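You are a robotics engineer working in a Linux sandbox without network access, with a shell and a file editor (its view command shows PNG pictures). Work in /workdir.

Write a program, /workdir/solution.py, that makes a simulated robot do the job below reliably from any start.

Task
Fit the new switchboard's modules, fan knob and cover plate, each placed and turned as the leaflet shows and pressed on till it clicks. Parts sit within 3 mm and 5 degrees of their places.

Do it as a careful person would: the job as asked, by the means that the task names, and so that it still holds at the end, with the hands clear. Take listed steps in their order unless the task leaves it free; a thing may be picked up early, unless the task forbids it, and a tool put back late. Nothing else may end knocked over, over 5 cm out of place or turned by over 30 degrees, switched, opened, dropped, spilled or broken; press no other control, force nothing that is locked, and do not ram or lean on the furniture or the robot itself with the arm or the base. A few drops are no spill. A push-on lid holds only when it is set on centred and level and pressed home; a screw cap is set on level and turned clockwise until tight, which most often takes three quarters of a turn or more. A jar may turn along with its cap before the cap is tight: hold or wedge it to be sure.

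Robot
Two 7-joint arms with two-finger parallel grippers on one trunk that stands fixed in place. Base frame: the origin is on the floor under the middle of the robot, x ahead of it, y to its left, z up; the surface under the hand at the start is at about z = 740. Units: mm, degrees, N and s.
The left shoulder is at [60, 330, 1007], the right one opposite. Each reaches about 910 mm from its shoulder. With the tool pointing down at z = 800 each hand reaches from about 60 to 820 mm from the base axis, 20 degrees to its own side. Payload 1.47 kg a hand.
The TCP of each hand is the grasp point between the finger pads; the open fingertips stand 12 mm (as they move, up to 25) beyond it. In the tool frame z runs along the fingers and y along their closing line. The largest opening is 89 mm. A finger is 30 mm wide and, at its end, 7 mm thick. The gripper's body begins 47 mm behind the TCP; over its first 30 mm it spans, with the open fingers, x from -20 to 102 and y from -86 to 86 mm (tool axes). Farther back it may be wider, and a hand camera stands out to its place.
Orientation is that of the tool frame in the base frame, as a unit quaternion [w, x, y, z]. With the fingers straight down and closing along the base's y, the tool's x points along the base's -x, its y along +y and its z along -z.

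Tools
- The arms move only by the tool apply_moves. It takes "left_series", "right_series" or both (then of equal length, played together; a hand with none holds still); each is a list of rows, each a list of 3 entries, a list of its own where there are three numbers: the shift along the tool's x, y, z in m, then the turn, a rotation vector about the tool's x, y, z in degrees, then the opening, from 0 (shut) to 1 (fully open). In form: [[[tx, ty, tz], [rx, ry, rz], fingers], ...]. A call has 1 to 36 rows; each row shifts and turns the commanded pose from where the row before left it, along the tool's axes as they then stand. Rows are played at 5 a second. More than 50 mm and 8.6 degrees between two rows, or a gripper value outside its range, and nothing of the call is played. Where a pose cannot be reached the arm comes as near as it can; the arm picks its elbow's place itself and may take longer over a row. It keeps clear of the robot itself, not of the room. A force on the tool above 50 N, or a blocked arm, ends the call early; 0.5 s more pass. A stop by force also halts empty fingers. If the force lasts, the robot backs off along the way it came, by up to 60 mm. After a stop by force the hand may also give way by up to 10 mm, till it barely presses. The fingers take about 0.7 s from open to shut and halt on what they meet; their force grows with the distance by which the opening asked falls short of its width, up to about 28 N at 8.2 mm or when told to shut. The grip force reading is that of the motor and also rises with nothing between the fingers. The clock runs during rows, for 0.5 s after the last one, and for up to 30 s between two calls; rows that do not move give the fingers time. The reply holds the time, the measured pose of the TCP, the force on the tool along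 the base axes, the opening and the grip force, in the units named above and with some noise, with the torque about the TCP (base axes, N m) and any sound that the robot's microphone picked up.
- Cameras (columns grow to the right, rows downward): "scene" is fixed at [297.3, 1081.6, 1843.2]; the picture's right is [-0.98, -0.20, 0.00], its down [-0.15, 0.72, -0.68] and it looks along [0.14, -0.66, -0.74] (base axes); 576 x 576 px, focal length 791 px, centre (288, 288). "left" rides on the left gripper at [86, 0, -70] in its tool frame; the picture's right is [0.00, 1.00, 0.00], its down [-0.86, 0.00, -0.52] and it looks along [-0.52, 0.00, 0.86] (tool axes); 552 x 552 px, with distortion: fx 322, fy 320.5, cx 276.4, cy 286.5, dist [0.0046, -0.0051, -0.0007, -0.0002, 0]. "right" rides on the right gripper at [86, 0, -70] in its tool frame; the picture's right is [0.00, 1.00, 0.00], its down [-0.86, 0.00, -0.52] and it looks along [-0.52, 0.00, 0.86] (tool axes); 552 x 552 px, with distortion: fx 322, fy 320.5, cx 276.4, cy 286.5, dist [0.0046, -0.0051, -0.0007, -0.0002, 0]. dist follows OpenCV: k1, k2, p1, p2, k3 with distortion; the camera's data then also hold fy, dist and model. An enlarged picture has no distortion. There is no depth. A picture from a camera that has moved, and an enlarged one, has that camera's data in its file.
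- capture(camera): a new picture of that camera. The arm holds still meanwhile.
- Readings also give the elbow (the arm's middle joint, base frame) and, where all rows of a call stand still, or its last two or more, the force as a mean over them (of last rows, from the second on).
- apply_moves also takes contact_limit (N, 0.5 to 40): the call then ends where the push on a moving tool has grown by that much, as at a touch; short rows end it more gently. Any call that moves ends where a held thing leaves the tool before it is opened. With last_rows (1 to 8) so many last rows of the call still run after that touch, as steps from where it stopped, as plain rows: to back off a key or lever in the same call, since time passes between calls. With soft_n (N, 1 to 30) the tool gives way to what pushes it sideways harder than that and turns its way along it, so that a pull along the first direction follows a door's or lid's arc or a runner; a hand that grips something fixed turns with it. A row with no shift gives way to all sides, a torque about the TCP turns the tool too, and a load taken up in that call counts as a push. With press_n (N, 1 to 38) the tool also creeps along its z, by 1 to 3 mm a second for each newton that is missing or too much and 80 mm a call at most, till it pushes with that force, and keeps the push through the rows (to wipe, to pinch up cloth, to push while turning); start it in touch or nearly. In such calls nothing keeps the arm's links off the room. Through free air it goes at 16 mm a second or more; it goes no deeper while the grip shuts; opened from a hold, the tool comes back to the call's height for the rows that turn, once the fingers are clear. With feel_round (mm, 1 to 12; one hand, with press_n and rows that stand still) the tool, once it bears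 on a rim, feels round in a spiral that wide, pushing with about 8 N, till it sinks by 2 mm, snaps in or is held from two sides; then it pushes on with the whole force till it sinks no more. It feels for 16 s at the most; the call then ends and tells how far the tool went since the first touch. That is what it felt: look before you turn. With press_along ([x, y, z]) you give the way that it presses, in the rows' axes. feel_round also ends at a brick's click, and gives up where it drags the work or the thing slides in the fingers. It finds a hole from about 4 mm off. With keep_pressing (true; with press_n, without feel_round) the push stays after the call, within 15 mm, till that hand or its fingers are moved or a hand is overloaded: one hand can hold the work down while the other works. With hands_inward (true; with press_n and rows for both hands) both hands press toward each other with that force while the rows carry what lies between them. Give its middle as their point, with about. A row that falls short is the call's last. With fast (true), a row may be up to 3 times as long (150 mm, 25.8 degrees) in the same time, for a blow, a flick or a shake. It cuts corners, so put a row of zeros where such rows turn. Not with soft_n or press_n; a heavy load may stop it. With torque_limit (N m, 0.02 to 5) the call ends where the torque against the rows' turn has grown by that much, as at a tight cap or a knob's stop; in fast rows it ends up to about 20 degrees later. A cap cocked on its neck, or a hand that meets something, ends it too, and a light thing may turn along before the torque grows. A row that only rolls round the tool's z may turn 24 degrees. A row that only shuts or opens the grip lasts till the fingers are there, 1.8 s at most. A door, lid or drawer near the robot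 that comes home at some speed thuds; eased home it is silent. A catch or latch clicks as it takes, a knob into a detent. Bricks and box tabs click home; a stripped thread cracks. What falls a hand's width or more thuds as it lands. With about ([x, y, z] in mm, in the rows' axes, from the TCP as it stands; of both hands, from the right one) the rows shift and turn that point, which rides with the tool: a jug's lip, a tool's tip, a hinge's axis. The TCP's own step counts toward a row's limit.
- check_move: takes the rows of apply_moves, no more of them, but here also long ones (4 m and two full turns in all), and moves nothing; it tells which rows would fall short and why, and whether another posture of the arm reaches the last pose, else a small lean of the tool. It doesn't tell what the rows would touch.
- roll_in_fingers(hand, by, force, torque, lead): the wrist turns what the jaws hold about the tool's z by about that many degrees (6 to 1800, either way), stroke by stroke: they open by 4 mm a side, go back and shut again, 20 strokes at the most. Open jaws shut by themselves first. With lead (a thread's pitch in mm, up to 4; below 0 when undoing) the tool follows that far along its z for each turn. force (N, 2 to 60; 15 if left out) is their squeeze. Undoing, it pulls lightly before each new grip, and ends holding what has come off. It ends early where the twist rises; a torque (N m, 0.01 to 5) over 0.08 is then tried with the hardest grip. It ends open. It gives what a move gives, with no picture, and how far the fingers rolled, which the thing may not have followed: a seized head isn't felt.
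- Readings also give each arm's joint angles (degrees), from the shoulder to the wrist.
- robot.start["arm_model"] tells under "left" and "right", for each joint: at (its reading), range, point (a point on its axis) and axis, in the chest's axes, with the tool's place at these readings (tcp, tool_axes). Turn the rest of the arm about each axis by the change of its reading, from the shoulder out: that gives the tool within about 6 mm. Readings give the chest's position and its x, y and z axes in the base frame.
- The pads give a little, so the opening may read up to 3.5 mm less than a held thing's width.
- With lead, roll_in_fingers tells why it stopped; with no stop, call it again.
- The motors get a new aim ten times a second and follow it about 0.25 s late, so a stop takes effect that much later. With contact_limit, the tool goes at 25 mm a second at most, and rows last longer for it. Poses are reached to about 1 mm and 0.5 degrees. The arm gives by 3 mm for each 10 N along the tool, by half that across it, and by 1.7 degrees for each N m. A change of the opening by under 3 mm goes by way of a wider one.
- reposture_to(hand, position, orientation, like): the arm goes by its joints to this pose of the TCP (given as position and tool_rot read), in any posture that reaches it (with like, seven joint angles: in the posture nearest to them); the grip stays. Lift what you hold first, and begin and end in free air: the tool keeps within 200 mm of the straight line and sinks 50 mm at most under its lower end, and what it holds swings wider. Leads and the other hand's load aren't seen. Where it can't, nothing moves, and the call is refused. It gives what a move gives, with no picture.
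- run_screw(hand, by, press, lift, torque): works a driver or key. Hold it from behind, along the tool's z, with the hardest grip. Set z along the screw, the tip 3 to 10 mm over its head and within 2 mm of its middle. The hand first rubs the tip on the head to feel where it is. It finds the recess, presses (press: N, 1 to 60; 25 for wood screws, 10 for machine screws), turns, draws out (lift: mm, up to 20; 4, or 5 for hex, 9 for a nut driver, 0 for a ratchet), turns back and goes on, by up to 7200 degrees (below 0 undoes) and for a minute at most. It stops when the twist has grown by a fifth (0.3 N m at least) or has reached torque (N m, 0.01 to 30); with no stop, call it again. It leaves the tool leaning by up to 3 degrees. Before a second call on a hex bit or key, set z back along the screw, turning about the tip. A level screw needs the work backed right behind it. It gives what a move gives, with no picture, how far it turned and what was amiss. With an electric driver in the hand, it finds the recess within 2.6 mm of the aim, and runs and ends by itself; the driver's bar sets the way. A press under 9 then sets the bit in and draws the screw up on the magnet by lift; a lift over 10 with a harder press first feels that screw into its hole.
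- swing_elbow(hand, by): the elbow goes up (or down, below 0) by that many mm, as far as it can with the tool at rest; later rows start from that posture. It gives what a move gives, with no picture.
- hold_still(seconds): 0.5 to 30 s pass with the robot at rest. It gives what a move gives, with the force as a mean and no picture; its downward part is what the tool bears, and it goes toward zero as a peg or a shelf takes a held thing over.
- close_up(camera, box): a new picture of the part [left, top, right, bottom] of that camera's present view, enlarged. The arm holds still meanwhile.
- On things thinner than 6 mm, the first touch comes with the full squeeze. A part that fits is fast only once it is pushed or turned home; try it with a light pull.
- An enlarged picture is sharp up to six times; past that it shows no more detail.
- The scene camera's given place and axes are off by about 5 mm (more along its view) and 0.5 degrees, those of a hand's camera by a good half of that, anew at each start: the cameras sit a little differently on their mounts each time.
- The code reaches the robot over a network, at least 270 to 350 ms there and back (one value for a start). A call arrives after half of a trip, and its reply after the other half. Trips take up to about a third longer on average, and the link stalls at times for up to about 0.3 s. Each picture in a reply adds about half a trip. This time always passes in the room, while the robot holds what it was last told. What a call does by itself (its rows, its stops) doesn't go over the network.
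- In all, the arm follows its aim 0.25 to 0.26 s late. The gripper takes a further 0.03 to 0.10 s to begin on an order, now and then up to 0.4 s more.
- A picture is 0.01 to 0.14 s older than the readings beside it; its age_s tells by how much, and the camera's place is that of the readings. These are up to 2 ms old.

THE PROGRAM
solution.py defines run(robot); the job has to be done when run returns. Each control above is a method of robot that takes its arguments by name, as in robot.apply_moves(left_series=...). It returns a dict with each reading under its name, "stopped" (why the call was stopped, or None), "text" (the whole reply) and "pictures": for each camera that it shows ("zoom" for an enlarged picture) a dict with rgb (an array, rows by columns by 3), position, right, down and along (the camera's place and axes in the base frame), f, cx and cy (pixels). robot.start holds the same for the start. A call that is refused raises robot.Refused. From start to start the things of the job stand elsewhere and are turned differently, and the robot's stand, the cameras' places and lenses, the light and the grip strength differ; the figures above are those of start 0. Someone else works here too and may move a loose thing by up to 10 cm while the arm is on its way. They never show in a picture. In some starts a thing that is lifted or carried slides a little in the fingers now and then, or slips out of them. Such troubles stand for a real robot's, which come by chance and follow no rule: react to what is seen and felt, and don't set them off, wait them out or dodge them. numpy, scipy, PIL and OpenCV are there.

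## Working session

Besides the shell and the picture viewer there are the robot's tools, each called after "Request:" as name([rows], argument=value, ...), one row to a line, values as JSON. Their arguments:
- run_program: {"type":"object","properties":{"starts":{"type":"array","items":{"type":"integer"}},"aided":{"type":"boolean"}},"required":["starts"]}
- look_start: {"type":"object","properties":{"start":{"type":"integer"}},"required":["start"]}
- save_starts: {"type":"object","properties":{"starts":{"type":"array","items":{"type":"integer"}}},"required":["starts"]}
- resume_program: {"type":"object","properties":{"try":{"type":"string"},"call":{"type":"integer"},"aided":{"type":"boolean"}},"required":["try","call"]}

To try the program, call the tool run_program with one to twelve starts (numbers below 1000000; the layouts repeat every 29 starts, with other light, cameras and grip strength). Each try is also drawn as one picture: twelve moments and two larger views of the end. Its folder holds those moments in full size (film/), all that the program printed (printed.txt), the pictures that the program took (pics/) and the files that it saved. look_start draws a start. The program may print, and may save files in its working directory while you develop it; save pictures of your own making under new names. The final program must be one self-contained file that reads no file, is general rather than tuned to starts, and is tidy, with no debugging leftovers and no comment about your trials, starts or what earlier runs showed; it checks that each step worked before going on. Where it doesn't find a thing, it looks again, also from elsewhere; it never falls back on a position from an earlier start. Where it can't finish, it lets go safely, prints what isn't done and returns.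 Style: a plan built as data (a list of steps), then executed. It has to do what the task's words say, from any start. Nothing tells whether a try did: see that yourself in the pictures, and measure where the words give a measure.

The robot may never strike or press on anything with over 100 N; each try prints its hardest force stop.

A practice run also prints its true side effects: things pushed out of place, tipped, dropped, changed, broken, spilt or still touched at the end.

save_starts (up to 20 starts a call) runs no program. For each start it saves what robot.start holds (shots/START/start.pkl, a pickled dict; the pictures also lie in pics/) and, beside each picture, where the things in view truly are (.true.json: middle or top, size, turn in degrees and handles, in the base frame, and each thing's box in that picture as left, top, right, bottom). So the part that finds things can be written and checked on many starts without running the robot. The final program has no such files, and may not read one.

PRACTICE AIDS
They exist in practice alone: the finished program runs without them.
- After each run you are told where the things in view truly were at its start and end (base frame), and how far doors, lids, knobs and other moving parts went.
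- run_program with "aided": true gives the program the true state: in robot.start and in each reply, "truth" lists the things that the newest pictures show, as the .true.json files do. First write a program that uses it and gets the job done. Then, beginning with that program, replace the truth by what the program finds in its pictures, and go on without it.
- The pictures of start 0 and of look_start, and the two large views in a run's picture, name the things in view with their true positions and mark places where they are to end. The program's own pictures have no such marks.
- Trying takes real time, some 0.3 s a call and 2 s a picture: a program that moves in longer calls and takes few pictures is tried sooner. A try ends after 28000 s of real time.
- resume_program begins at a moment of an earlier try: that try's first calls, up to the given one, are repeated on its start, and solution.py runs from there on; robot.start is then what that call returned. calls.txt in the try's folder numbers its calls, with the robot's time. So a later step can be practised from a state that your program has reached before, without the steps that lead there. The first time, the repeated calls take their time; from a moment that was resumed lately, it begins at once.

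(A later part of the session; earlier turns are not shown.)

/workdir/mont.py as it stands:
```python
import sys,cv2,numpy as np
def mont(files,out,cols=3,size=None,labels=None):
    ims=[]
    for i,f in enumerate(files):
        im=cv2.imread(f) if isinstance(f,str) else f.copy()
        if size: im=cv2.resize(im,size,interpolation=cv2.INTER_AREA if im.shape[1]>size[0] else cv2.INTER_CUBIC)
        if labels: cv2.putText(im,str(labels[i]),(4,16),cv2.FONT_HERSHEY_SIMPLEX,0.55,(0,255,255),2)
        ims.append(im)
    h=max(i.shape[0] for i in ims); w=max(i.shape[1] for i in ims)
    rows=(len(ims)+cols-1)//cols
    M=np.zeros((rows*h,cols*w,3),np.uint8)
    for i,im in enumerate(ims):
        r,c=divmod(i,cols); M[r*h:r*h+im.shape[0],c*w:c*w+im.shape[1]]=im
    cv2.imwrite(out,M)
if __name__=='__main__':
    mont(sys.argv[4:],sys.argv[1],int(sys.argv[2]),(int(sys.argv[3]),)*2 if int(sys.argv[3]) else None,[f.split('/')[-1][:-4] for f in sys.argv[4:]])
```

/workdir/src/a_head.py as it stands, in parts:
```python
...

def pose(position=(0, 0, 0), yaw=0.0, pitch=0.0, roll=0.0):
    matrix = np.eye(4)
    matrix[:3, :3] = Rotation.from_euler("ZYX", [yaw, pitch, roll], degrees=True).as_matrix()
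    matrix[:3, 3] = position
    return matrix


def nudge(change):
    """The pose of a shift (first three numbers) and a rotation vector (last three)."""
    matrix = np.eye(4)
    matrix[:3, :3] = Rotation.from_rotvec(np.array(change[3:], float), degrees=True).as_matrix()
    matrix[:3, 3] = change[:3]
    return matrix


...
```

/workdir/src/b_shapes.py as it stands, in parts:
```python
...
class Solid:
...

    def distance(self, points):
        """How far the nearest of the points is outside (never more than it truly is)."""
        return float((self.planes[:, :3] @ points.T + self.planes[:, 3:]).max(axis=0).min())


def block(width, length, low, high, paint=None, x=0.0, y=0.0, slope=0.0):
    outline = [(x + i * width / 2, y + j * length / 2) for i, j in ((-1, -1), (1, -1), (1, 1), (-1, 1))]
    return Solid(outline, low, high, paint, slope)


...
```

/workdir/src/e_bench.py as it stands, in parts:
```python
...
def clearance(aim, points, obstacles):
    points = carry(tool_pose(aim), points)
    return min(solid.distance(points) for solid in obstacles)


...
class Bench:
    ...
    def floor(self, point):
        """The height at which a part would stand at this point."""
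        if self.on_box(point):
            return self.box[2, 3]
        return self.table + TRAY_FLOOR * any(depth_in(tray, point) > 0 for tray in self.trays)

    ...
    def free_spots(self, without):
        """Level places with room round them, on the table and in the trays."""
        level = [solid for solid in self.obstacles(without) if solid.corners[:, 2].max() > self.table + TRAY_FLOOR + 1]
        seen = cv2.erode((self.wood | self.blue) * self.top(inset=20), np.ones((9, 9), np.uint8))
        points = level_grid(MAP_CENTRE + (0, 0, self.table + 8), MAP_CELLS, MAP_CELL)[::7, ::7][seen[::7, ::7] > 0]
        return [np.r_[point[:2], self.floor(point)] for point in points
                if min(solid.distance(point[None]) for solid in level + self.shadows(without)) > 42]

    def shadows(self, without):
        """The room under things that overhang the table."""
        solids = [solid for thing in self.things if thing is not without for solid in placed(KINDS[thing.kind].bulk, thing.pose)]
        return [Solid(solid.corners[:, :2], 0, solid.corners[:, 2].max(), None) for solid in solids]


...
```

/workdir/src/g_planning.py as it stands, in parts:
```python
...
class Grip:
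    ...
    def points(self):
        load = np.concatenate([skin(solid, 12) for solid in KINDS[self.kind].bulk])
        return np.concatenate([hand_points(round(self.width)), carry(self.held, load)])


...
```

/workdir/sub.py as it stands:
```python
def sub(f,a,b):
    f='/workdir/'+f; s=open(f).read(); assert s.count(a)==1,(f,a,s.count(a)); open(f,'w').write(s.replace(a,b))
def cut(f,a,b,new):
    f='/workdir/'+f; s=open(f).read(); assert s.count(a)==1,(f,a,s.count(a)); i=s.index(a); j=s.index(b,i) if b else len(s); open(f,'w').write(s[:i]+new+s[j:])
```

```bash
cd /workdir; cat src/g_planning.py src/h_job.py
```

```text
# ---------------------------------------------------------------- planning moves

HOVER, SPARE_OPENING, RELEASE = 42.0, 15.0, 6.0
DEPTHS = (8, 4)   # how far below a thing's waist the fingertips go; the deeper, the more it may slide
LEANS, TIPPING_LEANS = (0, -12, 12, 24, 35, 45), (-28, -20, -10, 0, 15, 30, 45, 55, 62)


def route(hand, start, end, points, obstacles, allowed=lambda aim: True):
    """Waypoints from start to end that keep these points of the tool clear, or None."""
    margin = min(12, clearance(start, points, obstacles) - 1, clearance(end, points, obstacles) - 1)
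    spare = min(8, hand.spare_reach(start) - 1, hand.spare_reach(end) - 1)
    for lift, hub_reach in itertools.product((0, 30, 60, 110, 180, 260), (None, 620, 540, 460)):
        level = min(start[2], end[2]) + lift
        first, last = [raised(aim, max(level - aim[2], 0)) for aim in (start, end)]
        waypoints = [first, last, end]
        if hub_reach:
            hub = hand.shoulder + hub_reach * heading_vector(hand.bearing((start + end) / 2))
            hub[0], hub[2] = max(hub[0], 420), (first[2] + last[2]) / 2
            waypoints[1:1] = [np.r_[hub, aim[3:]] for aim in (start, end)]
        aims = [aim for a, b in zip([start] + waypoints, waypoints) for aim in between(a, b, 20, 10)]
        if (all(hand.spare_reach(aim) > spare and allowed(aim) for aim in aims)
                and all(clearance(aim, points, obstacles) > margin for aim in aims)):
            return [b for a, b in zip([start] + waypoints, waypoints) if not np.allclose(a, b)] or [end]
    return None


def aim_with(point_of_tool, point, heading, lean):
    """The aim that brings a point of the tool to a point in the room."""
    return np.r_[point - carry(tool_pose((0, 0, 0, heading, lean)), point_of_tool), heading, lean]


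def viewpoints(hand, point, distance, obstacles, swings=(0, -30, 30, -60, 60), leans=(20, 35, 50)):
    """Aims from which the hand's camera sees a point past the fingers, the most direct ones first."""
    sight = CAMERA_ON_TOOL[:3, 3] + distance * np.array([-math.sin(math.radians(20)), 0, math.cos(math.radians(20))])
    for lean, swing in itertools.product(leans, swings):
        aim = hand.unwound(aim_with(sight, point, hand.bearing(point) + swing, lean))
        if hand.comfortable(aim, 25) and clearance(aim, hand_points(FULL_OPENING), obstacles) > 20:
            yield aim


def stretch(hand, aim):
    """How awkward it is for the arm to come down to an aim; infinite if it cannot."""
    if not (hand.comfortable(aim, 8) and hand.comfortable(raised(aim, HOVER), 8) and -31 < aim[4] < 66):
        return math.inf
    return abs(aim[4]) / 15 + max(0, 35 - hand.spare_reach(aim)) / 15 + max(0, abs(hand.twist(aim)) - 100) / 25


def crowding(aim, gap, obstacles):
    room = clearance(aim, hand_points(round(gap)), obstacles)
    return 4 / room if room > 1.4 else math.inf


@dataclass
class Grip:
    hand: Hand
    kind: str
    width: float
    held: np.ndarray   # the thing's pose in the tool's frame

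    def aim_for(self, at):
        """The aim at which the thing has this pose."""
        return self.hand.unwound(Hand.aim_of(at @ inverse(self.held), 0))

    def points(self):
        load = np.concatenate([skin(solid, 12) for solid in KINDS[self.kind].bulk])
        return np.concatenate([hand_points(round(self.width)), carry(self.held, load)])


def grips(hands, thing, obstacles):
    """The ways to take a thing as it lies, each with its cost."""
    kind = KINDS[thing.kind]
    for angle in range(0, 360, 15 if thing.kind == "knob" else 90):
        line, width = thing.pose[:3, :3] @ heading_vector(angle), kind.widths[angle // 90 % 2]
        if width is None or abs(line[2]) > 0.25:
            continue
        for lean, depth in itertools.product(LEANS if thing.upright else TIPPING_LEANS, DEPTHS):
            pad = (-0.2 * np.clip(lean, -45, 45), 0, fingertip(width) - depth)
            aim = aim_with(pad, thing.middle, math.degrees(math.atan2(line[0], -line[1])), lean)
            costs = [stretch(hand, aim) + (max(DEPTHS) - depth) / 4 for hand in hands]
            crowded = crowding(aim, width + SPARE_OPENING, obstacles) if min(costs) < math.inf else math.inf
            for hand, cost in zip(hands, costs):
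                if cost + crowded < math.inf:
                    yield cost + crowded, Grip(hand, thing.kind, width, inverse(tool_pose(aim)) @ thing.pose)


def seats(step, box):
    return [box @ pose(step.place, turn) for turn in KINDS[step.kind].turns]


def letting_go(grip, seat, obstacles):
    """The cost of bringing a gripped part to its seat, and how far above it the fingers have to let go."""
    aim, (least, most) = grip.aim_for(seat), KINDS[grip.kind].let_go
    cost = stretch(grip.hand, aim)
    if cost < math.inf:
        for height in np.arange(least, most + 0.1):
            if clearance(raised(aim, height), hand_points(round(grip.width + RELEASE)), obstacles) > 1.2:
                return cost + 0.15 * (height - least), height
    return math.inf, most


def ways_to_seat(hands, thing, step, bench):
    """(cost, grip, seat) for each way to carry a thing straight to its seat."""
    obstacles, others = bench.obstacles(), bench.obstacles(without=thing)
    ways = [(cost + letting_go(grip, seat, others)[0], grip, seat)
            for cost, grip in grips(hands, thing, obstacles) for seat in seats(step, bench.box)]
    return sorted((way for way in ways if way[0] < math.inf), key=lambda way: way[0])


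def ways_to_set_down(options, thing, bench, onward):
    """(cost, grip, pose) for setting a thing on a free spot; onward(pose) is the cost of going on from there."""
    others, ways = bench.obstacles(without=thing), []
    rests = list(resting_poses(thing.kind, thing.pose[2, 2] < -0.5))[:4]
    spots = sorted(bench.free_spots(without=thing), key=lambda spot: np.linalg.norm(spot - bench.box[:3, 3] + (150, 0, 0)))
    for spot, rest, yaw in itertools.product(spots[:60], rests, range(0, 360, 30)):
        at = pose(spot, yaw) @ rest
        further = onward(at) + np.linalg.norm(spot - thing.middle) / 400
        for cost, grip in options if further < math.inf else ():
            if abs((at @ inverse(grip.held))[2, 1]) < 0.25:
                ways.append((cost + stretch(grip.hand, grip.aim_for(at)) + further, grip, at))
    for cost, grip, at in sorted(ways, key=lambda way: way[0]):
        if cost < math.inf and crowding(grip.aim_for(at), grip.width + SPARE_OPENING, others) < 1.5:
            yield cost, grip, at


def onward_cost(hands, thing, step, bench):
    """A function that tells the cost of carrying a thing to its seat from a pose on the table."""
    others = bench.obstacles(without=thing)
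    options = [(cost + letting_go(grip, seat, others)[0], grip) for seat in seats(step, bench.box)
               for cost, grip in grips(hands, Thing(thing.kind, seat @ pose((0, 0, 25))), others)]
    options = sorted(options, key=lambda option: option[0])[:6]
    return lambda at: min([cost + stretch(grip.hand, grip.aim_for(at)) for cost, grip in options], default=math.inf)


def ways_to_press(hands, step, bench, obstacles):
    """(cost, hand, aim, opening) for the ways to set the fingertips on a seated part."""
    opening = 17 if step.kind == "regulator" else 0
    top = carry(bench.box, np.add(step.place, (0, 0, KINDS[step.kind].top)))
    ways = []
    for hand, swing, lean in itertools.product(hands, range(0, 360, 15), (0, 15, 25, 35, 45)):
        aim = hand.unwound(aim_with((-14 if lean else 0, 0, fingertip(opening)), top, yaw_of(bench.box) + swing, lean))
        cost = stretch(hand, aim) + abs(aim[3] - hand.aim[3]) / 90 + np.linalg.norm(aim[:3] - hand.aim[:3]) / 100
        if cost < math.inf:
            ways.append((cost + crowding(raised(aim, 0.7), opening, obstacles), hand, aim, opening))
    return sorted((way for way in ways if way[0] < math.inf), key=lambda way: way[0])


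# ---------------------------------------------------------------- the job

# From where the table is looked over: the hand, and the point at which it looks.
SURVEY = [("left", (720, 50)), ("left", (640, 420)), ("right", (740, -300)), ("right", (560, -60)),
          ("right", (540, -400)), ("left", (520, 150)), ("left", (760, 250)), ("right", (780, -80))]
# Where a part's mouth is felt for: along the hand's heading, and along its closing line.
SEARCH = [(0, 0), (0, 0), (1.3, 0), (-1.3, 0), (0, 1.2), (0, -1.2), (2.6, 0), (-2.6, 0)]
ATTEMPTS = 14


class Job:
    def __init__(self, robot):
        self.robot, self.bench, self.sounds = robot, Bench(), []
        self.hands = {side: Hand(robot, side, self.sounds) for side in ("left", "right")}
        self.parked, self.tried = set(), []
        self.grip = self.load = None

    def clicks(self):
        """How many more parts were heard to snap in than to pop out."""
        return " ".join(self.sounds).count("snap") - " ".join(self.sounds).count("pop")

    # ---- going about

    def make_room_for(self, hand):
        for other in self.hands.values():
            if other is not hand:
                self.park(other)

    def travel(self, hand, aim):
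        """Brings a hand to an aim, with the other one out of its way. False if there is no way."""
        self.make_room_for(hand)
        self.parked.discard(hand)
        return self.go(hand, aim)

    def go(self, hand, aim):
        loaded = self.grip is not None and self.grip.hand is hand
        points = self.grip.points() if loaded else hand_points(round(max(hand.gap, hand.opening)))
        for _ in range(3):
            waypoints = route(hand, hand.aim, aim, points, self.bench.obstacles(without=self.load),
                              self.bench.over_table if loaded else lambda aim: True)
            if waypoints is None or not hand.can_follow(waypoints):
                return False
            if hand.move(*waypoints):
                return True
            if hand.reply["stopped"]:
                self.rise(hand, 30)
                raise Trouble(f"the {hand.side} hand was stopped on its way: {hand.reply['stopped']}")
        return False

    def park(self, hand):
        if hand not in self.parked:
            places = [(x, hand.shoulder[1] * aside, z, 0, 15) for x, aside, z in ((380, 1.4, 1020), (440, 1.2, 1060), (480, 1.4, 980))]
            if not any(self.go(hand, hand.unwound(place)) for place in places):
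                raise Trouble(f"the {hand.side} hand finds no way aside")
            if hand.wound:
                hand.unwind()
            self.parked.add(hand)

    def rise(self, hand, by):
        """Straight up, as far as the arm reaches."""
        heights = [height for height in np.linspace(by, 0, 6)[:-1] if hand.spare_reach(raised(hand.aim, height)) > 2]
        if heights:
            hand.move(raised(hand.aim, heights[0]))

    def view(self, hand, point, distance):
        if self.grip is None:
            hand.opening = FULL_OPENING
        return any(self.travel(hand, aim) for aim in viewpoints(hand, point, distance, self.bench.obstacles(without=self.load)))

    def nearest_hands(self, point):
        return sorted(self.hands.values(), key=lambda hand: np.linalg.norm(hand.shoulder - point))

    # ---- looking

    def get_ready(self):
        """Finds the box and the leaflet, calibrates both cameras on the box, and finds the parts."""
        bench = self.bench
        for side, point in SURVEY:
            hand = self.hands[side]
            if (bench.box is None or bench.leaflet is None) and self.view(hand, np.r_[point, bench.table], 420):
                picture = hand.look()
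                if bench.leaflet is None:
                    bench.leaflet = find_leaflet(picture, bench.table)
                if bench.box is None:
                    self.find_box(hand, picture, np.r_[620, 60, bench.table + BOX_HEIGHT], 300, range(0, 360, 8), (0, 180))
        if bench.box is None:
            raise Trouble("the box is nowhere to be seen")
        for hand in self.hands.values():
            self.calibrate(hand)
        self.survey(SURVEY[:3], lambda: False)
        self.survey(SURVEY[3:], lambda: len(bench.things) >= len(PLAN))

    def find_box(self, hand, picture, near, within, yaws, turns=(0,)):
        bench = self.bench
        guess = spot_box(picture, bench.done, near, within, yaws)
        if guess is not None:
            fit = fit_box(hand.look_at(guess[:3, 3], 150), bench.done, guess, 10, turns, 8, self.load_solids(picture))
            if fit.support > 0.6:
                bench.box = levelled(fit.pose)
                return True
        return False

    def find_box_again(self, hand):
        near = self.bench.box[:3, 3]
        for offset in ((0, 0, 0), (-80, 60, 0), (40, -80, 0)):
            if self.view(hand, near + offset, 340) and self.find_box(hand, hand.look(), near, 140, yaw_of(self.bench.box) + span(48, 8)):
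                return
        raise Trouble("the box is not where it was")

    def load_solids(self, picture):
        return [] if self.grip is None else placed(KINDS[self.grip.kind].bulk, picture.hand_pose @ self.grip.held)

    def calibrate(self, hand):
        bench = self.bench
        for _ in range(3):
            options = list(viewpoints(hand, bench.box[:3, 3], 230, bench.obstacles(), range(-75, 76, 25), (5, 20, 35, 50)))
            views = []
            while options and len(views) < 4:
                novelty = [min([apart(tool_pose(aim), picture.hand_pose)[1] for picture, _ in views] or [abs(hand.twist(aim))])
                           for aim in options]
                if self.travel(hand, options.pop(int(np.argmax(novelty)))):
                    picture = hand.look_at(bench.box[:3, 3], 115)
                    fit = fit_box(picture, bench.done, bench.box, 8, depth=8)
                    if fit.support < 0.7:
                        break
                    views.append((picture, fit.pose))
            if len(views) >= 3:
                bench.box = calibrate(hand, views)
                if hand is self.hands["left"]:
                    bench.table = bench.box[2, 3] - BOX_HEIGHT
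                return
            self.find_box_again(hand)
        raise Trouble(f"the {hand.side} camera could not be calibrated")

    def survey(self, views, enough):
        for side, point in views:
            if enough():
                return
            if self.view(self.hands[side], np.r_[point, self.bench.table], 420):
                self.look_over(self.hands[side])

    def look_over(self, hand):
        """Brings what is known of the loose things in view up to date."""
        bench, picture = self.bench, hand.look()
        bench.map_ground(picture)
        bench.things = [thing for thing in bench.things if still_there(picture, thing)]
        if not any(thing.kind == "cover" for thing in bench.things):
            guess = spot_cover(picture, picture.onto_plane(carry(picture.pose, (0, -20, 100)), bench.table + TRAY_RIM), 320)
            cover = None if guess is None else fit_cover(hand.look_at(guess[:3, 3], 160), guess)
            bench.things += [cover] if cover else []
        passed_over = []
        while len(passed_over) < 16 and (spot := odd_spot(picture, bench, passed_over)) is not None:
            passed_over.append(spot)
            thing = identify(hand.look_at(spot + (0, 0, 20), 62), PARTS, spot, 18)
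            if thing:
                bench.things = [other for other in bench.things if np.linalg.norm(other.middle - thing.middle) > 15] + [thing]

    def things_for(self, step):
        """The loose things that may be this step's part. One that is tipped over is known only by its size."""
        def found():
            alike = [thing for thing in self.bench.things if KINDS[thing.kind].widths == KINDS[step.kind].widths]
            return ([thing for thing in alike if thing.upright and thing.kind == step.kind]
                    or [thing for thing in alike if not thing.upright])

        self.survey(SURVEY, found)
        if not found():
            raise Trouble(f"no {step.kind} is to be seen")
        return found()

    def look_for(self, thing):
        """Looks round the place where a thing went missing."""
        self.bench.things = [other for other in self.bench.things if other is not thing]
        for hand in self.nearest_hands(thing.middle):
            if self.view(hand, np.r_[thing.middle[:2], self.bench.table], 380):
                return self.look_over(hand)

    # ---- handling

    def choose(self, step):
        """A thing, a grip on it, the pose to bring it to, and whether that is its seat or a stop on the way."""
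        things = self.things_for(step)
        for hand in self.hands.values():
            if hand.wound:
                self.park(hand)
        for most_tries in (1, ATTEMPTS):
            for thing, grip, at, is_seat in self.options(step, things):
                pick = grip.aim_for(thing.pose)
                if sum(np.allclose(pick, aim, atol=6) for aim in self.tried) <= most_tries and self.practicable(thing, grip, at, is_seat):
                    self.tried.append(pick)
                    return thing, grip, at, is_seat
        raise Trouble(f"there is no way to carry the {step.kind}")

    def options(self, step, things):
        """First the ways straight to the seat, then those to a spot from which it is easier."""
        bench, hands = self.bench, list(self.hands.values())
        ways = [(cost + 0.5 * (grip.hand in self.parked), thing, grip, seat) for thing in things if thing.upright
                for cost, grip, seat in ways_to_seat(hands, thing, step, bench)]
        for _, thing, grip, seat in sorted(ways, key=lambda way: way[0])[:16]:
            yield thing, grip, seat, True
        for thing in things:
            takes = sorted(grips(hands, thing, bench.obstacles()), key=lambda option: option[0])
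            onward = onward_cost(hands, thing, step, bench) if thing.upright else lambda at: 0
            for _, grip, at in itertools.islice(ways_to_set_down(takes[:8] if thing.upright else takes, thing, bench, onward), 30):
                yield thing, grip, at, False

    def practicable(self, thing, grip, at, is_seat):
        """Has the arm a way to the thing, and on with it?"""
        hand, bench, pick, place = grip.hand, self.bench, grip.aim_for(thing.pose), grip.aim_for(at)
        there = route(hand, hand.aim, raised(pick, HOVER), hand_points(round(grip.width + SPARE_OPENING)), bench.obstacles())
        onward = there and route(hand, raised(pick, HOVER), raised(place, HOVER), grip.points(), bench.obstacles(thing), bench.over_table)
        if not onward:
            return False
        self.make_room_for(hand)
        return hand.can_follow(there + [pick, raised(pick, HOVER)] + onward + [raised(place, 10 * is_seat)])

    def take(self, thing, grip):
        """Picks a thing up. False if it turned out to lie otherwise, so that the plan has to be made anew."""
        hand, planned = grip.hand, grip.aim_for(thing.pose)
        hand.opening = grip.width + SPARE_OPENING
        if not self.travel(hand, raised(planned, HOVER)):
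            raise Trouble(f"the hand does not get to the {thing.kind}")
        if thing.kind == "cover":
            seen = fit_cover(hand.look(), thing.pose)
        else:
            foot = np.r_[corners_of(placed(KINDS[thing.kind].bulk, thing.pose)).mean(axis=0)[:2], self.bench.floor(thing.middle)]
            seen = identify(hand.look_at(thing.middle, 55), PARTS, foot, 12)
        if seen is None:
            self.rise(hand, 40)
            self.look_for(thing)
            return False
        turned = [seen.pose @ pose(yaw=turn) for turn in KINDS[seen.kind].turns]
        before, known_as = thing.pose, thing.kind
        thing.kind, thing.pose = seen.kind, min(turned, key=lambda at: apart(at, before)[1])
        off, twisted = apart(before, thing.pose)
        if thing.kind != known_as or off > 7 or twisted > 8:
            return False
        aim = grip.aim_for(thing.pose)
        hand.move(raised(aim, 28))
        if not hand.move(aim, step=4, touch=5):
            self.rise(hand, HOVER)
            self.look_for(thing)
            raise Trouble(f"the fingers met something on the way down to the {thing.kind}")
        hand.open_to(0)
        if not hand.holds(grip.width):
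            hand.open_to(grip.width + SPARE_OPENING)
            self.rise(hand, HOVER)
            self.look_for(thing)
            raise Trouble(f"the fingers missed the {thing.kind}")
        missed = carry(inverse(hand.measured), thing.middle) - carry(grip.held, (0, 0, KINDS[thing.kind].waist))
        grip.held = pose(missed * (1, 0, 1)) @ grip.held
        self.grip, self.load = grip, thing
        hand.move(raised(aim, HOVER))
        self.check_load()
        return True

    def check_load(self):
        hand, thing = self.grip.hand, self.load
        if not hand.holds(self.grip.width):
            self.grip = self.load = None
            thing.pose = pose((thing.middle + hand.aim[:3]) / 2)
            self.rise(hand, 40)
            self.look_for(thing)
            raise Trouble(f"the {thing.kind} slipped from the fingers")

    def bring_over(self, at):
        """Carries the load to above a pose, and sees how it sits in the fingers by then."""
        grip, hand = self.grip, self.grip.hand
        arrived = self.travel(hand, raised(grip.aim_for(at), HOVER))
        self.check_load()
        if not arrived:
            raise Trouble(f"the {grip.kind} cannot be brought to its place")
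        middle = carry(hand.measured @ grip.held, (0, 0, KINDS[grip.kind].waist))
        held = fit_in_hand(hand.look() if grip.kind == "cover" else hand.look_at(middle, 45), grip.kind, grip.held)
        if held is not None:
            grip.held = held
        return held is not None

    def release(self, at):
        hand, thing = self.grip.hand, self.load
        hand.open_to(self.grip.width + RELEASE)
        thing.pose, self.grip, self.load = at, None, None
        self.rise(hand, 30)

    def set_down(self, at):
        self.bring_over(at)
        hand, aim = self.grip.hand, self.grip.aim_for(at)
        hand.move(raised(aim, 14))
        hand.move(raised(aim, -2), step=2, touch=3)
        self.release(at)

    def set_into(self, step, seat):
        """Sets the load into the mouth of its place and lets go of it."""
        bench, grip, hand = self.bench, self.grip, self.grip.hand
        in_box = inverse(bench.box) @ seat
        for offset in SEARCH:
            if not self.bring_over(bench.box @ in_box):
                raise Trouble(f"it cannot be seen how the {step.kind} sits in the fingers")
            picture = hand.look()
            fit = fit_box(picture, bench.done, bench.box, 6, hidden_by=self.load_solids(picture))
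            if fit.support < 0.6:
                self.find_box_again(hand)
                continue
            bench.box = levelled(fit.pose)
            seat = bench.box @ in_box
            cost, height = letting_go(grip, seat, bench.obstacles(without=self.load))
            if cost == math.inf:
                raise Trouble(f"the {step.kind} does not sit well enough in the fingers")
            aim, most = grip.aim_for(seat), KINDS[step.kind].let_go[1]
            aim[:3] += carry(pose(yaw=aim[3]), (*offset, 0))
            hand.move(raised(aim, most + 19), step=10)
            if hand.move(raised(aim, most + 9), step=3, touch=4):
                for force in (4, 7):
                    if hand.move(raised(aim, height), step=2, touch=force) or hand.measured[2, 3] - aim[2] < height + 3:
                        self.check_load()
                        return self.release(seat)
            hand.move(raised(aim, HOVER), step=15)
        raise Trouble(f"the {step.kind} does not go into its place")

    def press_home(self, step, thing):
        bench = self.bench
        for _, hand, aim, opening in ways_to_press(list(self.hands.values()), step, bench, bench.obstacles(without=thing))[:8]:
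            hand.opening = opening
            if self.travel(hand, raised(aim, 26)):
                break
        else:
            raise Trouble(f"there is no way to press the {step.kind}")
        hand.open_to(opening)
        for force in (8, 14, 18):
            hand.move(raised(aim, -2 - force), step=2, touch=force)
            if self.clicks() > len(bench.done):
                break
        above = hand.measured[2, 3] - aim[2]
        hand.move(raised(aim, 50))
        if self.clicks() <= len(bench.done) or above > 3:
            self.look_for(thing)
            raise Trouble(f"the {step.kind} did not click home")
        bench.things.remove(thing)
        bench.done.append(step)

    def free_hand(self):
        """Sets down what is still held: where it was taken from, or else on a free spot."""
        if self.grip is None:
            return
        grip, thing = self.grip, self.load
        elsewhere = ways_to_set_down([(0, grip)], thing, self.bench, lambda at: 0)
        back = [thing.pose] if thing.kind == "cover" or not self.bench.on_box(thing.middle) else []
        for at in itertools.chain(back, (at for _, _, at in itertools.islice(elsewhere, 12))):
            try:
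                return self.set_down(at)
            except Trouble:
                if self.grip is None:
                    return
        raise Failure(f"there is no place to set the {thing.kind} down")

    def carry_out(self, step):
        self.tried = []
        for _ in range(ATTEMPTS):
            try:
                thing, grip, at, is_seat = self.choose(step)
                if not self.take(thing, grip):
                    continue
                if is_seat:
                    self.set_into(step, at)
                    return self.press_home(step, thing)
                self.set_down(at)
            except Trouble as trouble:
                print(f"Trying again: {trouble}.")
                self.free_hand()
        raise Failure(f"the {step.kind} could not be fitted")

    def withdraw(self):
        """Lowers what is still held till it stands, lets go, and takes the hands out of the way."""
        if self.grip is not None:
            hand = self.grip.hand
            hand.move(raised(hand.aim, self.bench.table - hand.aim[2]), step=5, touch=3)
            self.release(hand.measured @ self.grip.held)
        for hand in self.hands.values():
            with contextlib.suppress(Trouble):
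                self.park(hand)


def run(robot):
    job = Job(robot)
    try:
        job.get_ready()
        for step in PLAN:
            job.carry_out(step)
    except (Trouble, Failure, robot.Refused) as trouble:
        print(f"Stopped: {trouble}.")
    job.withdraw()
    left = [step.kind for step in PLAN if step not in job.bench.done]
    print("Not fitted: " + ", ".join(left) + "." if left else "All parts are fitted.")
```

```bash
cd /workdir; cat tmp/plan.py; cat hooks.py; cat build.py; cat sub.py; cat dev.py; cat lg; cat py
```

```text
# offline planner test: plan.py [layouts...]
from dev import *
class Fake:
    class Refused(Exception): pass
    def __init__(s,st): s.start=st
    def check_move(s,**k): return {'text':''}
def setup(s):
    st=load(f'shots/{s}/start.pkl'); job=Job(Fake(st)); b=job.bench; T={}
    for c in ['scene','right','left']:
        try: d=json.load(open(f'shots/{s}/pics/000_{c}.true.json'))
        except: continue
        for t in d['things']: T[t['name'],tuple(t['centre'])]=t
    b.wood[:]=1; xs=[]
    for t in T.values():
        n=t['name']; c=np.array(t['centre'])
        if n=='grid box': b.box=pose(c+(0,0,27),t['yaw'])
        elif 'leaflet' in n: b.leaflet=pose((*c[:2],740),t['yaw'])@pose((0,-95,0))
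        elif 'tray' in n: b.trays.append(np.float32(carry(pose(c,t['yaw']),[(i*t['size'][0]/2,j*t['size'][1]/2,0) for i,j in((-1,-1),(1,-1),(1,1),(-1,1))])[:,:2]))
        else:
            k=[k for k in KINDS if k in n]
            if k:
                at=pose((*c[:2],t['foot_top_z'][0]),t['yaw'])
                if t['tilt']>45: at=at@list(resting_poses(k[0],True))[0]
                b.things.append(Thing(k[0],at))
        if 'leaflet' not in n: xs.append(c[0])
    x0=min(xs)-45; b.edge=np.float32([(x0,-560),(1100,-560),(1100,800),(x0,800)])
    def park(h):
        h.aim=h.unwound((380,h.shoulder[1]*1.4,1020,0,15)); h.commanded=tool_pose(h.aim); job.parked.add(h)
    job.park=park; job.survey=lambda *a:None
    for h in job.hands.values(): park(h)
    return job
if __name__=='__main__':
  for s in [int(a) for a in sys.argv[1:]] or range(29):
    job=setup(s); b=job.bench; out=[]; t0=time.process_time()
    if b.box is None: print(s,'no box'); continue
    for step in PLAN:
        job.tried=[]; o=step.kind[:4]+':'
        for _ in range(4):
            try: thing,grip,at,seat=job.choose(step)
            except Trouble as e: o+='?' if 'seen' in str(e) else 'NOWAY'; thing=None; break
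            a=grip.aim_for(thing.pose); d=fingertip(grip.width)-carry(grip.held,(0,0,KINDS[thing.kind].waist))[2]
            o+='%s%d/%d%s'%(grip.hand.side[0],grip.width//10,a[4],'s' if d<6 else '')
            h=grip.hand; h.aim=raised(grip.aim_for(at),42); h.commanded=tool_pose(h.aim); job.parked.discard(h)
            thing.pose=at
            if seat: break
            o+='>'
        if thing: b.things.remove(thing)
        b.done.append(step); out.append(o)
    print(s,b.box[:2,3],' '.join(out),'%.0fs'%(time.process_time()-t0),flush=True)


# ======== dev hooks
import pickle,time,traceback
np.set_printoptions(suppress=True,precision=1,linewidth=200)
_S=dict(n=0,t=0,calls=0,truth=None,depth=0,pics=0)
def sounds(reply): return " ".join(line for line in reply["text"].splitlines() if line.startswith("heard"))
def _log(*a): print('%3d %6.1f'%(_S['calls'],_S['t']),*a,flush=True)
def _pp(M): return None if M is None else '%s y%.1f t%.1f'%(M[:3,3].round(1),yaw_of(M),math.degrees(math.acos(min(1,M[2,2]))))
def _wrap(owner,name,after=None,before=None):
    f=owner[name] if isinstance(owner,dict) else getattr(owner,name)
    def g(*a,**k):
        if before: before(*a,**k)
        r=f(*a,**k)
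        if after: after(r,*a,**k)
        return r
    if isinstance(owner,dict): owner[name]=g
    else: setattr(owner,name,g)
def _pic(r,h,d):
    _S['pics']+=1; r.n=_S['pics']
    dd=dict(d); dd['rgb']=cv2.imencode('.jpg',d['rgb'],[1,97,cv2.IMWRITE_JPEG_SAMPLING_FACTOR,cv2.IMWRITE_JPEG_SAMPLING_FACTOR_444])[1]
    pickle.dump(dict(data=dd,hand=r.hand_pose,mount=h.mount,tint=h.tint,gap=h.gap,side=h.side,truth=_S['truth'],call=_S['calls']),open('p%03d.pkl'%r.n,'wb'))
_wrap(Hand,'picture',_pic)
def _tr(kind,M):
    T=[t for t in _S['truth'] or [] if kind in t['name'] and 'tray' not in t['name']]
    if not T or M is None: return ''
    t=min(T,key=lambda t:np.linalg.norm(t['centre']-M[:3,3])); c=carry(M,(0,0,t['size'][2]/2 if kind!='grid' else -27))
    return ' | err %s y%.1f tilt%s'%((c-t['centre']).round(1),wrap(yaw_of(M)-t['yaw']),t['tilt'])
def _keep(name,pic,**k): pickle.dump(k,open('a%03d_%s.pkl'%(pic.n,name),'wb'))
G=globals()
def _id(r,p,kinds,spot,within,*a,**k):
    _keep('identify',p,spot=spot,within=within,result=r and (r.kind,r.pose)); w,sh,f,kd=identify_.last[0] if hasattr(identify_,'last') else identify.last[0]
    _log('  identify p%d'%p.n,spot.round(),r and r.kind,_pp(f.pose),'%s w%d sh%.2f sup%.2f'%(kd,w,sh,f.support),_tr(kd,f.pose))
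identify_=identify
_wrap(G,'identify',_id)
_wrap(G,'fit_cover',lambda r,p,at:(_keep('cover',p,at=at),_log('  cover p%d'%p.n,_pp(r and r.pose),_tr('cover',r and r.pose))))
_wrap(G,'fit_box',lambda r,p,done,at,*a,**k:(_keep('box',p,at=at,done=len(done),result=r.pose,hidden=[(s.corners) for s in k.get('hidden_by',())]),_log('  box p%d'%p.n,_pp(r.pose),'sup%.2f'%r.support,_tr('grid',r.pose))))
_wrap(G,'find_leaflet',lambda r,p,t:_log('  leaflet p%d'%p.n,_pp(r)))
_wrap(G,'calibrate',lambda r,h,v:_log('  cal',h.side,h.mount.round(2).tolist(),_pp(r)))
def _ih(r,p,kind,e):
    _keep('inhand',p,kind=kind,expected=e,result=r)
    if r is None: return _log('  inhand p%d NONE'%p.n)
    m=(0,0,KINDS[kind].waist); _log('  inhand p%d'%p.n,'shift',carry(r,m)-carry(e,m),'turn',Rotation.from_matrix(r[:3,:3]@e[:3,:3].T).as_rotvec(degrees=True),_tr(kind,p.hand_pose@r))
_wrap(G,'fit_in_hand',_ih)
_wrap(Job,'carry_out',before=lambda j,s:_log('STEP',len(j.bench.done),s.kind))
_wrap(Job,'choose',lambda r,j,s:_log(' plan',r[0].kind,_pp(r[0].pose),r[1].hand.side,'w%d'%r[1].width,'pick',r[1].aim_for(r[0].pose).round(),'place',r[1].aim_for(r[2]).round(),'seat' if r[3] else 'RELAY','d%.0f'%(fingertip(r[1].width)-carry(r[1].held,(0,0,KINDS[r[1].kind].waist))[2]),np.round(r[1].hand.reply[r[1].hand.side+'_joint angles'])))
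_wrap(Hand,'unwind',lambda r,h:_log('   unwound',h.side,np.round(h.reply[h.side+'_joint angles'])),lambda h:_log('   wound',h.side,np.round(h.reply[h.side+'_joint angles'])))
def _mv(r,h,*w,**k):
    if k.get('touch') or not r:
        _log('   move',h.side[0],'ok' if r else 'SHORT' if not h.reply['stopped'] else 'stop','to',np.array(w[-1]),'off',h.aim_of(h.measured,w[-1][3])-w[-1],'F',np.array(h.reply[h.side+'_contact_force']),'gap',h.gap,sounds(h.reply),
             '' if r or k.get('touch') else [l for l in h.reply['text'].splitlines() if 'short' in l or 'stop' in l]+[h.reply[h.side+'_joint angles']])
_wrap(Hand,'move',_mv)
_wrap(Hand,'open_to',lambda r,h,o:_log('   grip',round(o),'gap',h.gap,sounds(h.reply)))
_wrap(Hand,'can_follow',lambda r,h,w:r or _log('   cannot',h.side,np.array(w[-1]),_S.get('check','')[:260].replace('\n',' ')))
_wrap(G,'route',lambda r,h,a,b,*x:r or _log('   noroute',h.side,a,b))
_run=run
def _instrument(robot):
    for name in ('apply_moves','capture','close_up','check_move','reposture_to','swing_elbow','hold_still'):
        def after(r,*a,_n=name,**k):
            _S['calls']+=1; _S['t']=r.get('t',_S['t'])
            if r.get('truth'): _S['truth']=r['truth']
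            if _n=='check_move': _S['check']=r['text'][r['text'].find('short'):]
            if sounds(r): _log('   SOUND',sounds(r))
        _wrap(robot,name,after)
def run(robot):
    _instrument(robot); t0=time.time()
    try: _run(robot)
    except Exception: traceback.print_exc(file=__import__('sys').stdout)
    print(('.'*99+'\n')*16,end=''); print('real %.0f s, cpu %.0f s, %d pictures'%(time.time()-t0,time.process_time(),_S['pics']))
import glob,sys
s=''.join(open(f).read() for f in sorted(glob.glob('/workdir/src/*.py')))
if '--dev' in sys.argv:
    s=s.replace('    return Thing(kind, fit.pose) if fit.support > 0.6 and (sh','    identify.last = sorted(judged, key=lambda entry: -entry[0])\n    return Thing(kind, fit.pose) if fit.support > 0.6 and (sh')
    s+=open('/workdir/hooks.py').read()
for a in sys.argv[1:]:
    if a.endswith('.py'): s+='\n'+open(a).read()
open('/workdir/solution.py','w').write(s); compile(s,'solution.py','exec'); print(len(s.splitlines()),'lines')
def sub(f,a,b):
    f='/workdir/'+f; s=open(f).read(); assert s.count(a)==1,(f,a,s.count(a)); open(f,'w').write(s.replace(a,b))
def cut(f,a,b,new):
    f='/workdir/'+f; s=open(f).read(); assert s.count(a)==1,(f,a,s.count(a)); i=s.index(a); j=s.index(b,i) if b else len(s); open(f,'w').write(s[:i]+new+s[j:])
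import glob,pickle,json,sys
exec(''.join(open(f).read() for f in sorted(glob.glob('/workdir/src/*.py'))).replace('    return Thing(kind, fit.pose) if fit.support > 0.6 and (sh','    identify.last = sorted(judged, key=lambda entry: -entry[0])\n    return Thing(kind, fit.pose) if fit.support > 0.6 and (sh'))
from mont import mont
np.set_printoptions(suppress=True,precision=2,linewidth=170)
def load(f): return pickle.load(open(f,'rb'))
def hand_pose_of(d):
    M=np.eye(4); M[:3,:3]=Rotation.from_matrix(np.stack([d['right'],d['down'],d['along']],1)).as_matrix(); M[:3,3]=d['position']; return M@inverse(CAMERA_ON_TOOL)
def overlay(pic,shape,at,im=None,col=(0,255,0),k=1,hidden_by=()):
    if im is None: im=cv2.resize(pic.data['rgb'][:,:,::-1],None,fx=k,fy=k,interpolation=cv2.INTER_CUBIC).copy()
    e=outline(pic,shape,at,1.0,hidden_by)
    for p in pic.project(e.points): cv2.circle(im,tuple(((p*k-.5)*16).astype(int)),16,col,-1,shift=4)
    return im
import time
def pic_of(d,mount=np.zeros(6),tint=np.ones(3),gap=88.7): return Picture(d['data'],d['hand'],mount,tint,placed(finger_solids(gap)+[PALM],d['hand']))
def sets(): return [(f.split('/')[1][9:],load(f)) for f in sorted(glob.glob('runs/01[56]_*/data.pkl'))]
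def truth(D,n): return [t for t in D['truth'] if n in t['name']]
def looks_img(p):
    L=p.looks; im=L[...,0:1]*np.array([255,255,255])+L[...,1:2]*np.array([90,90,90])+L[...,2:3]*np.array([0,0,255])+L[...,3:4]*np.array([0,220,220])+p.ground[...,1:]*np.array([120,0,0])+p.ground[...,:1]*np.array([0,25,60])
    im=im*p.clear[...,None]+(1-p.clear[...,None])*np.array([0,70,0]); return np.clip(im,0,255).astype(np.uint8)
def rp(run,n):
    f=rdir(run)+'/p%03d.pkl'%n; d=load(f); d['data']['rgb']=cv2.imdecode(d['data']['rgb'],1)
    p=pic_of(d,d['mount'],d['tint'],d['gap']); p.truth=d['truth']; p.gap=d['gap']; p.side=d['side']; return p
def ra(run,n,name): return load(rdir(run)+'/a%03d_%s.pkl'%(n,name))
def rdir(run): return (glob.glob('runs/'+run) or sorted(glob.glob('runs/'+run+'*')))[0]
def calls(run,name): return [int(f.split('/')[-1][1:4]) for f in sorted(glob.glob(rdir(run)+'/a*_%s.pkl'%name))]
def runs(*pre): return [d.split('/')[1] for p in pre for d in sorted(glob.glob('runs/%s*'%p))]
def bgr(p): return p.data['rgb'][:,:,::-1].copy()
def sheet(ims,cols,size=400,out='tmp/o.png'):
    ims=[cv2.resize(i,(size,size),interpolation=cv2.INTER_AREA) for i in ims]
    while len(ims)%cols: ims.append(ims[0]*0)
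    cv2.imwrite(out,np.vstack([np.hstack(ims[i:i+cols]) for i in range(0,len(ims),cols)]))
#!/bin/bash
# lg RUN_startS fromcall tocall
awk -v a=${2:-0} -v b=${3:-99999} '{ if ($1+0>0 && $2 ~ /^[0-9]+\.[0-9]$/) c=$1+0; if (c>=a && c<=b && $0 !~ /^\.\.\.\./) print }' $(ls -d /workdir/runs/$1 2>/dev/null || ls -d /workdir/runs/$1* | head -1)/printed.txt | sed -e 's/  */ /g' -e 's/\[ /[/g' | cut -c1-${4:-200}
#!/bin/bash
cd /workdir; PYTHONPATH=/workdir:$PYTHONPATH exec python3 "$@"
```

```bash
cd /workdir; cat > tmp/e1.py <<'EOF'
from sub import *
cut('src/a_head.py','def pose(position','def nudge','''def pose(position=(0, 0, 0), yaw=0.0, pitch=0.0, roll=0.0):
    (cy, sy), (cp, sp), (cr, sr) = [(math.cos(angle), math.sin(angle)) for angle in map(math.radians, (yaw, pitch, roll))]
    return np.array([[cy * cp, cy * sp * sr - sy * cr, cy * sp * cr + sy * sr, position[0]],
                     [sy * cp, sy * sp * sr + cy * cr, sy * sp * cr - cy * sr, position[1]],
                     [-sp, cp * sr, cp * cr, position[2]],
                     [0, 0, 0, 1]])


''')
cut('src/b_shapes.py','    def distance(self, points)','def block','''    def distances(self, points):
        """How far outside the points are (never more than they truly are)."""
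        return (self.planes[:, :3] @ points.T + self.planes[:, 3:]).max(axis=0)


''')
sub('src/e_bench.py','return min(solid.distance(points) for solid in obstacles)','return min(solid.distances(points).min() for solid in obstacles)')
cut('src/e_bench.py','        return [np.r_[point[:2], self.floor(point)] for point in points','    def shadows','''        room = np.min([solid.distances(points) for solid in level + self.shadows(without)], axis=0)
        return [np.r_[point[:2], self.floor(point)] for point in points[room > 42]]

''')
EOF
./py tmp/e1.py; grep -n "\.distance(" src/*.py; (./py tmp/plan.py $(seq 0 14) > tmp/plan_a.txt 2>&1 &) ; timeout 500 ./py tmp/plan.py $(seq 15 28) > tmp/plan_b.txt 2>&1; sleep 20; cat tmp/plan_a.txt tmp/plan_b.txt
```

```text
0 [586.  72.] rock:l4/0 rock:l4/0 rock:r4/0 rock:r4/0 regu:r4/0 sock:r4/0 indi:r4/0 powe:r4/0 blan:r4/0 char:r4/0 knob:r2/0 cove:l2/0 8s
1 [696. 124.] rock:l4/0 rock:r2/34>l4/0 rock:r2/12>l4/0 rock:r4/0>l4/0 regu:r4/24>l4/-11 sock:r4/24 indi:l4/12 powe:r4/24 blan:l4/0 char:l4/0 knob:l2/12s cove:l2/0 21s
2 [683.  54.] rock:l4/24 rock:r4/45 rock:r4/34 rock:r4/0>l4/11 regu:r4/34 sock:r4/12 indi:r4/11 powe:l4/0 blan:r4/0 char:r2/24>r4/0 knob:r2/11s cove:l2/0 15s
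3 [615.  76.] rock:l4/0 rock:l4/12 rock:r4/-12 rock:l4/34 regu:r4/0 sock:r4/12>r4/0 indi:r4/0 powe:l4/0 blan:r4/0 char:r4/0 knob:r2/0 cove:l2/0 9s
4 [733. 103.] rock:r4/34 rock:r2/12>l4/24 rock:r2/45>l4/11 rock:r4/0>l4/12 regu:r4/12 sock:r4/0>l4/12 indi:r2/12>l4/11 powe:r4/0>l4/0 blan:r4/24 char:l4/0 knob:r2/12s cove:l2/11s 18s
5 [631. 125.] rock:l4/0 rock:l4/12 rock:l4/24 rock:r4/24 regu:r4/12>l4/0 sock:r4/11 indi:l4/0 powe:l4/0 blan:l4/0 char:l4/0 knob:r2/11s cove:l2/0 7s
6 [606. 111.] rock:r4/0 rock:r4/0 rock:l2/0s rock:r4/12 regu:r4/24 sock:r4/11 indi:r4/0 powe:r4/11>r4/0 blan:r4/12 char:r4/0 knob:l2/0 cove:l2/0 7s
7 [679.  80.] rock:l4/12 rock:r4/11 rock:r4/11 rock:r4/12 regu:r4/0s sock:r4/24>l4/0 indi:r4/34 powe:r2/24s blan:r4/11 char:l4/0 knob:r2/0 cove:l2/0 6s
8 [630. 115.] rock:l4/0 rock:l4/24 rock:r4/24 rock:r4/24 regu:r4/12 sock:l4/0 indi:r4/11 powe:r4/12>l4/0 blan:l4/0 char:l4/0 knob:l2/0 cove:l2/0 7s
9 [615. -42.] rock:r4/0 rock:r4/0 rock:r4/0 rock:r2/-12s regu:r4/12s sock:r4/0 indi:r4/0 powe:r4/0 blan:r4/0 char:r4/0 knob:r2/0 cove:l2/0 6s
10 [640. 106.] rock:r2/35 rock:r4/35 rock:r4/24 rock:r2/11>l4/0 regu:r4/-12 sock:r4/12 indi:l4/0 powe:l4/0 blan:l4/0 char:r4/0 knob:l2/0 cove:l2/0 8s
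11 [696. 118.] rock:l4/0 rock:l4/0 rock:r4/0>l4/0 rock:r4/45 regu:r4/35 sock:r4/24 indi:r4/45 powe:l4/0 blan:r4/12 char:l4/0 knob:r2/24s cove:l2/0 6s
12 [640.  17.] rock:l4/0 rock:r4/12 rock:r4/-12 rock:r4/0 regu:r4/12>r4/0 sock:r4/0 indi:r4/0 powe:r4/0 blan:r4/0 char:r4/0 knob:r2/0 cove:l2/0s 6s
13 [693.  14.] rock:l2/11 rock:r4/35 rock:r4/0>l4/24 rock:r4/0>l4/24 regu:r4/12s sock:r4/0 indi:r2/24s powe:l4/0 blan:r4/0 char:r4/0 knob:r2/24s>r2/11s cove:l2/0 10s
14 [630.  65.] rock:l4/0 rock:r4/24 rock:r4/12 rock:r4/-12 regu:r4/0 sock:r4/0 indi:r2/0 powe:r4/0 blan:r4/0 char:r4/0 knob:l2/12s cove:l2/0 5s
15 [690.  71.] rock:l4/0 rock:l4/0 rock:r4/45 rock:r4/0>l4/11 regu:r4/44 sock:r4/12 indi:r4/24 powe:r2/12s blan:r4/0 char:r4/0 knob:r2/24s cove:l2/0 9s
16 [610. 153.] rock:l4/0 rock:l4/0 rock:r4/11 rock:r4/12 regu:r4/11>l4/0 sock:r4/0 indi:r4/0 powe:l4/0 blan:l4/24 char:l4/0 knob:r2/24s cove:l2/0 15s
17 [667.  65.] rock:l4/0 rock:l4/0 rock:r4/24 rock:r4/24 regu:r4/12 sock:r4/12 indi:r4/12 powe:r4/0 blan:r4/24 char:r4/0 knob:r2/12s cove:l2/0 7s
18 [644. 161.] rock:l4/0 rock:l4/0 rock:l4/35 rock:r4/0>l4/0 regu:l4/12 sock:l4/0 indi:l4/0 powe:NOWAY blan:r4/0 char:r2/12>l4/0 knob:r2/11s>l2/0 cove:l2/0 20s
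19 [673.  16.] rock:l4/0 rock:r4/24 rock:r4/24 rock:l4/45 regu:r4/12s sock:r4/0 indi:r4/0 powe:r4/0 blan:r4/0 char:r4/0 knob:r2/12s cove:l2/0 4s
20 [683. 118.] rock:l4/0 rock:l4/0 rock:r4/24 rock:r4/0>l4/0 regu:r4/0>l4/0 sock:r4/11 indi:r4/35 powe:r4/34>l4/0 blan:r4/35 char:r4/24 knob:l2/0 cove:l2/0 13s
21 [693.  12.] rock:l2/11 rock:l4/12 rock:r4/35 rock:r4/24 regu:r4/12s sock:r4/24>l4/0 indi:l4/0 powe:r4/0 blan:r4/0 char:r4/0 knob:r2/12s>r2/12s cove:l2/0 11s
22 [638.  18.] rock:l4/0 rock:r4/12 rock:r4/12 rock:r4/11 regu:r4/0 sock:r4/0 indi:r4/12 powe:r4/0 blan:r4/0 char:r4/12 knob:r2/0 cove:l2/0 4s
23 [510. 126.] rock:l4/0 rock:l4/0 rock:r2/0s rock:r4/0 regu:r4/0 sock:r4/0 indi:r4/0 powe:r4/0 blan:r4/0 char:r4/0 knob:r2/0 cove:l2/0 6s
24 [692.   5.] rock:r2/24 rock:r4/34 rock:r4/35>l4/24 rock:r2/12>r4/24 regu:r4/24 sock:r4/0 indi:l4/0 powe:r4/0 blan:r4/0 char:r4/0 knob:r2/12s cove:l2/12s 8s
25 [655.  91.] rock:l4/0 rock:r4/12 rock:r4/12 rock:r2/0s regu:r4/0 sock:r4/24 indi:r4/24 powe:l4/0 blan:r4/0 char:r4/12 knob:r2/24s cove:l2/0 4s
26 [665. -38.] rock:r4/0 rock:r4/0 rock:r4/0 rock:r4/12 regu:r4/0 sock:r4/0 indi:r4/0 powe:r4/12 blan:r2/11 char:r4/12 knob:r2/0 cove:l2/0 6s
27 [579.  57.] rock:l4/0 rock:r4/0 rock:r4/0 rock:r4/0 regu:r4/0 sock:r4/0 indi:r4/0 powe:r4/0 blan:l4/0 char:l4/0 knob:r2/12s cove:l2/0 6s
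28 [478. 115.] rock:r4/0 rock:r4/0 rock:l4/0 rock:l4/0 regu:r4/0 sock:r4/0 indi:r4/0 powe:r4/0 blan:r4/0 char:r4/0 knob:r2/0 cove:l2/0s 6s
```

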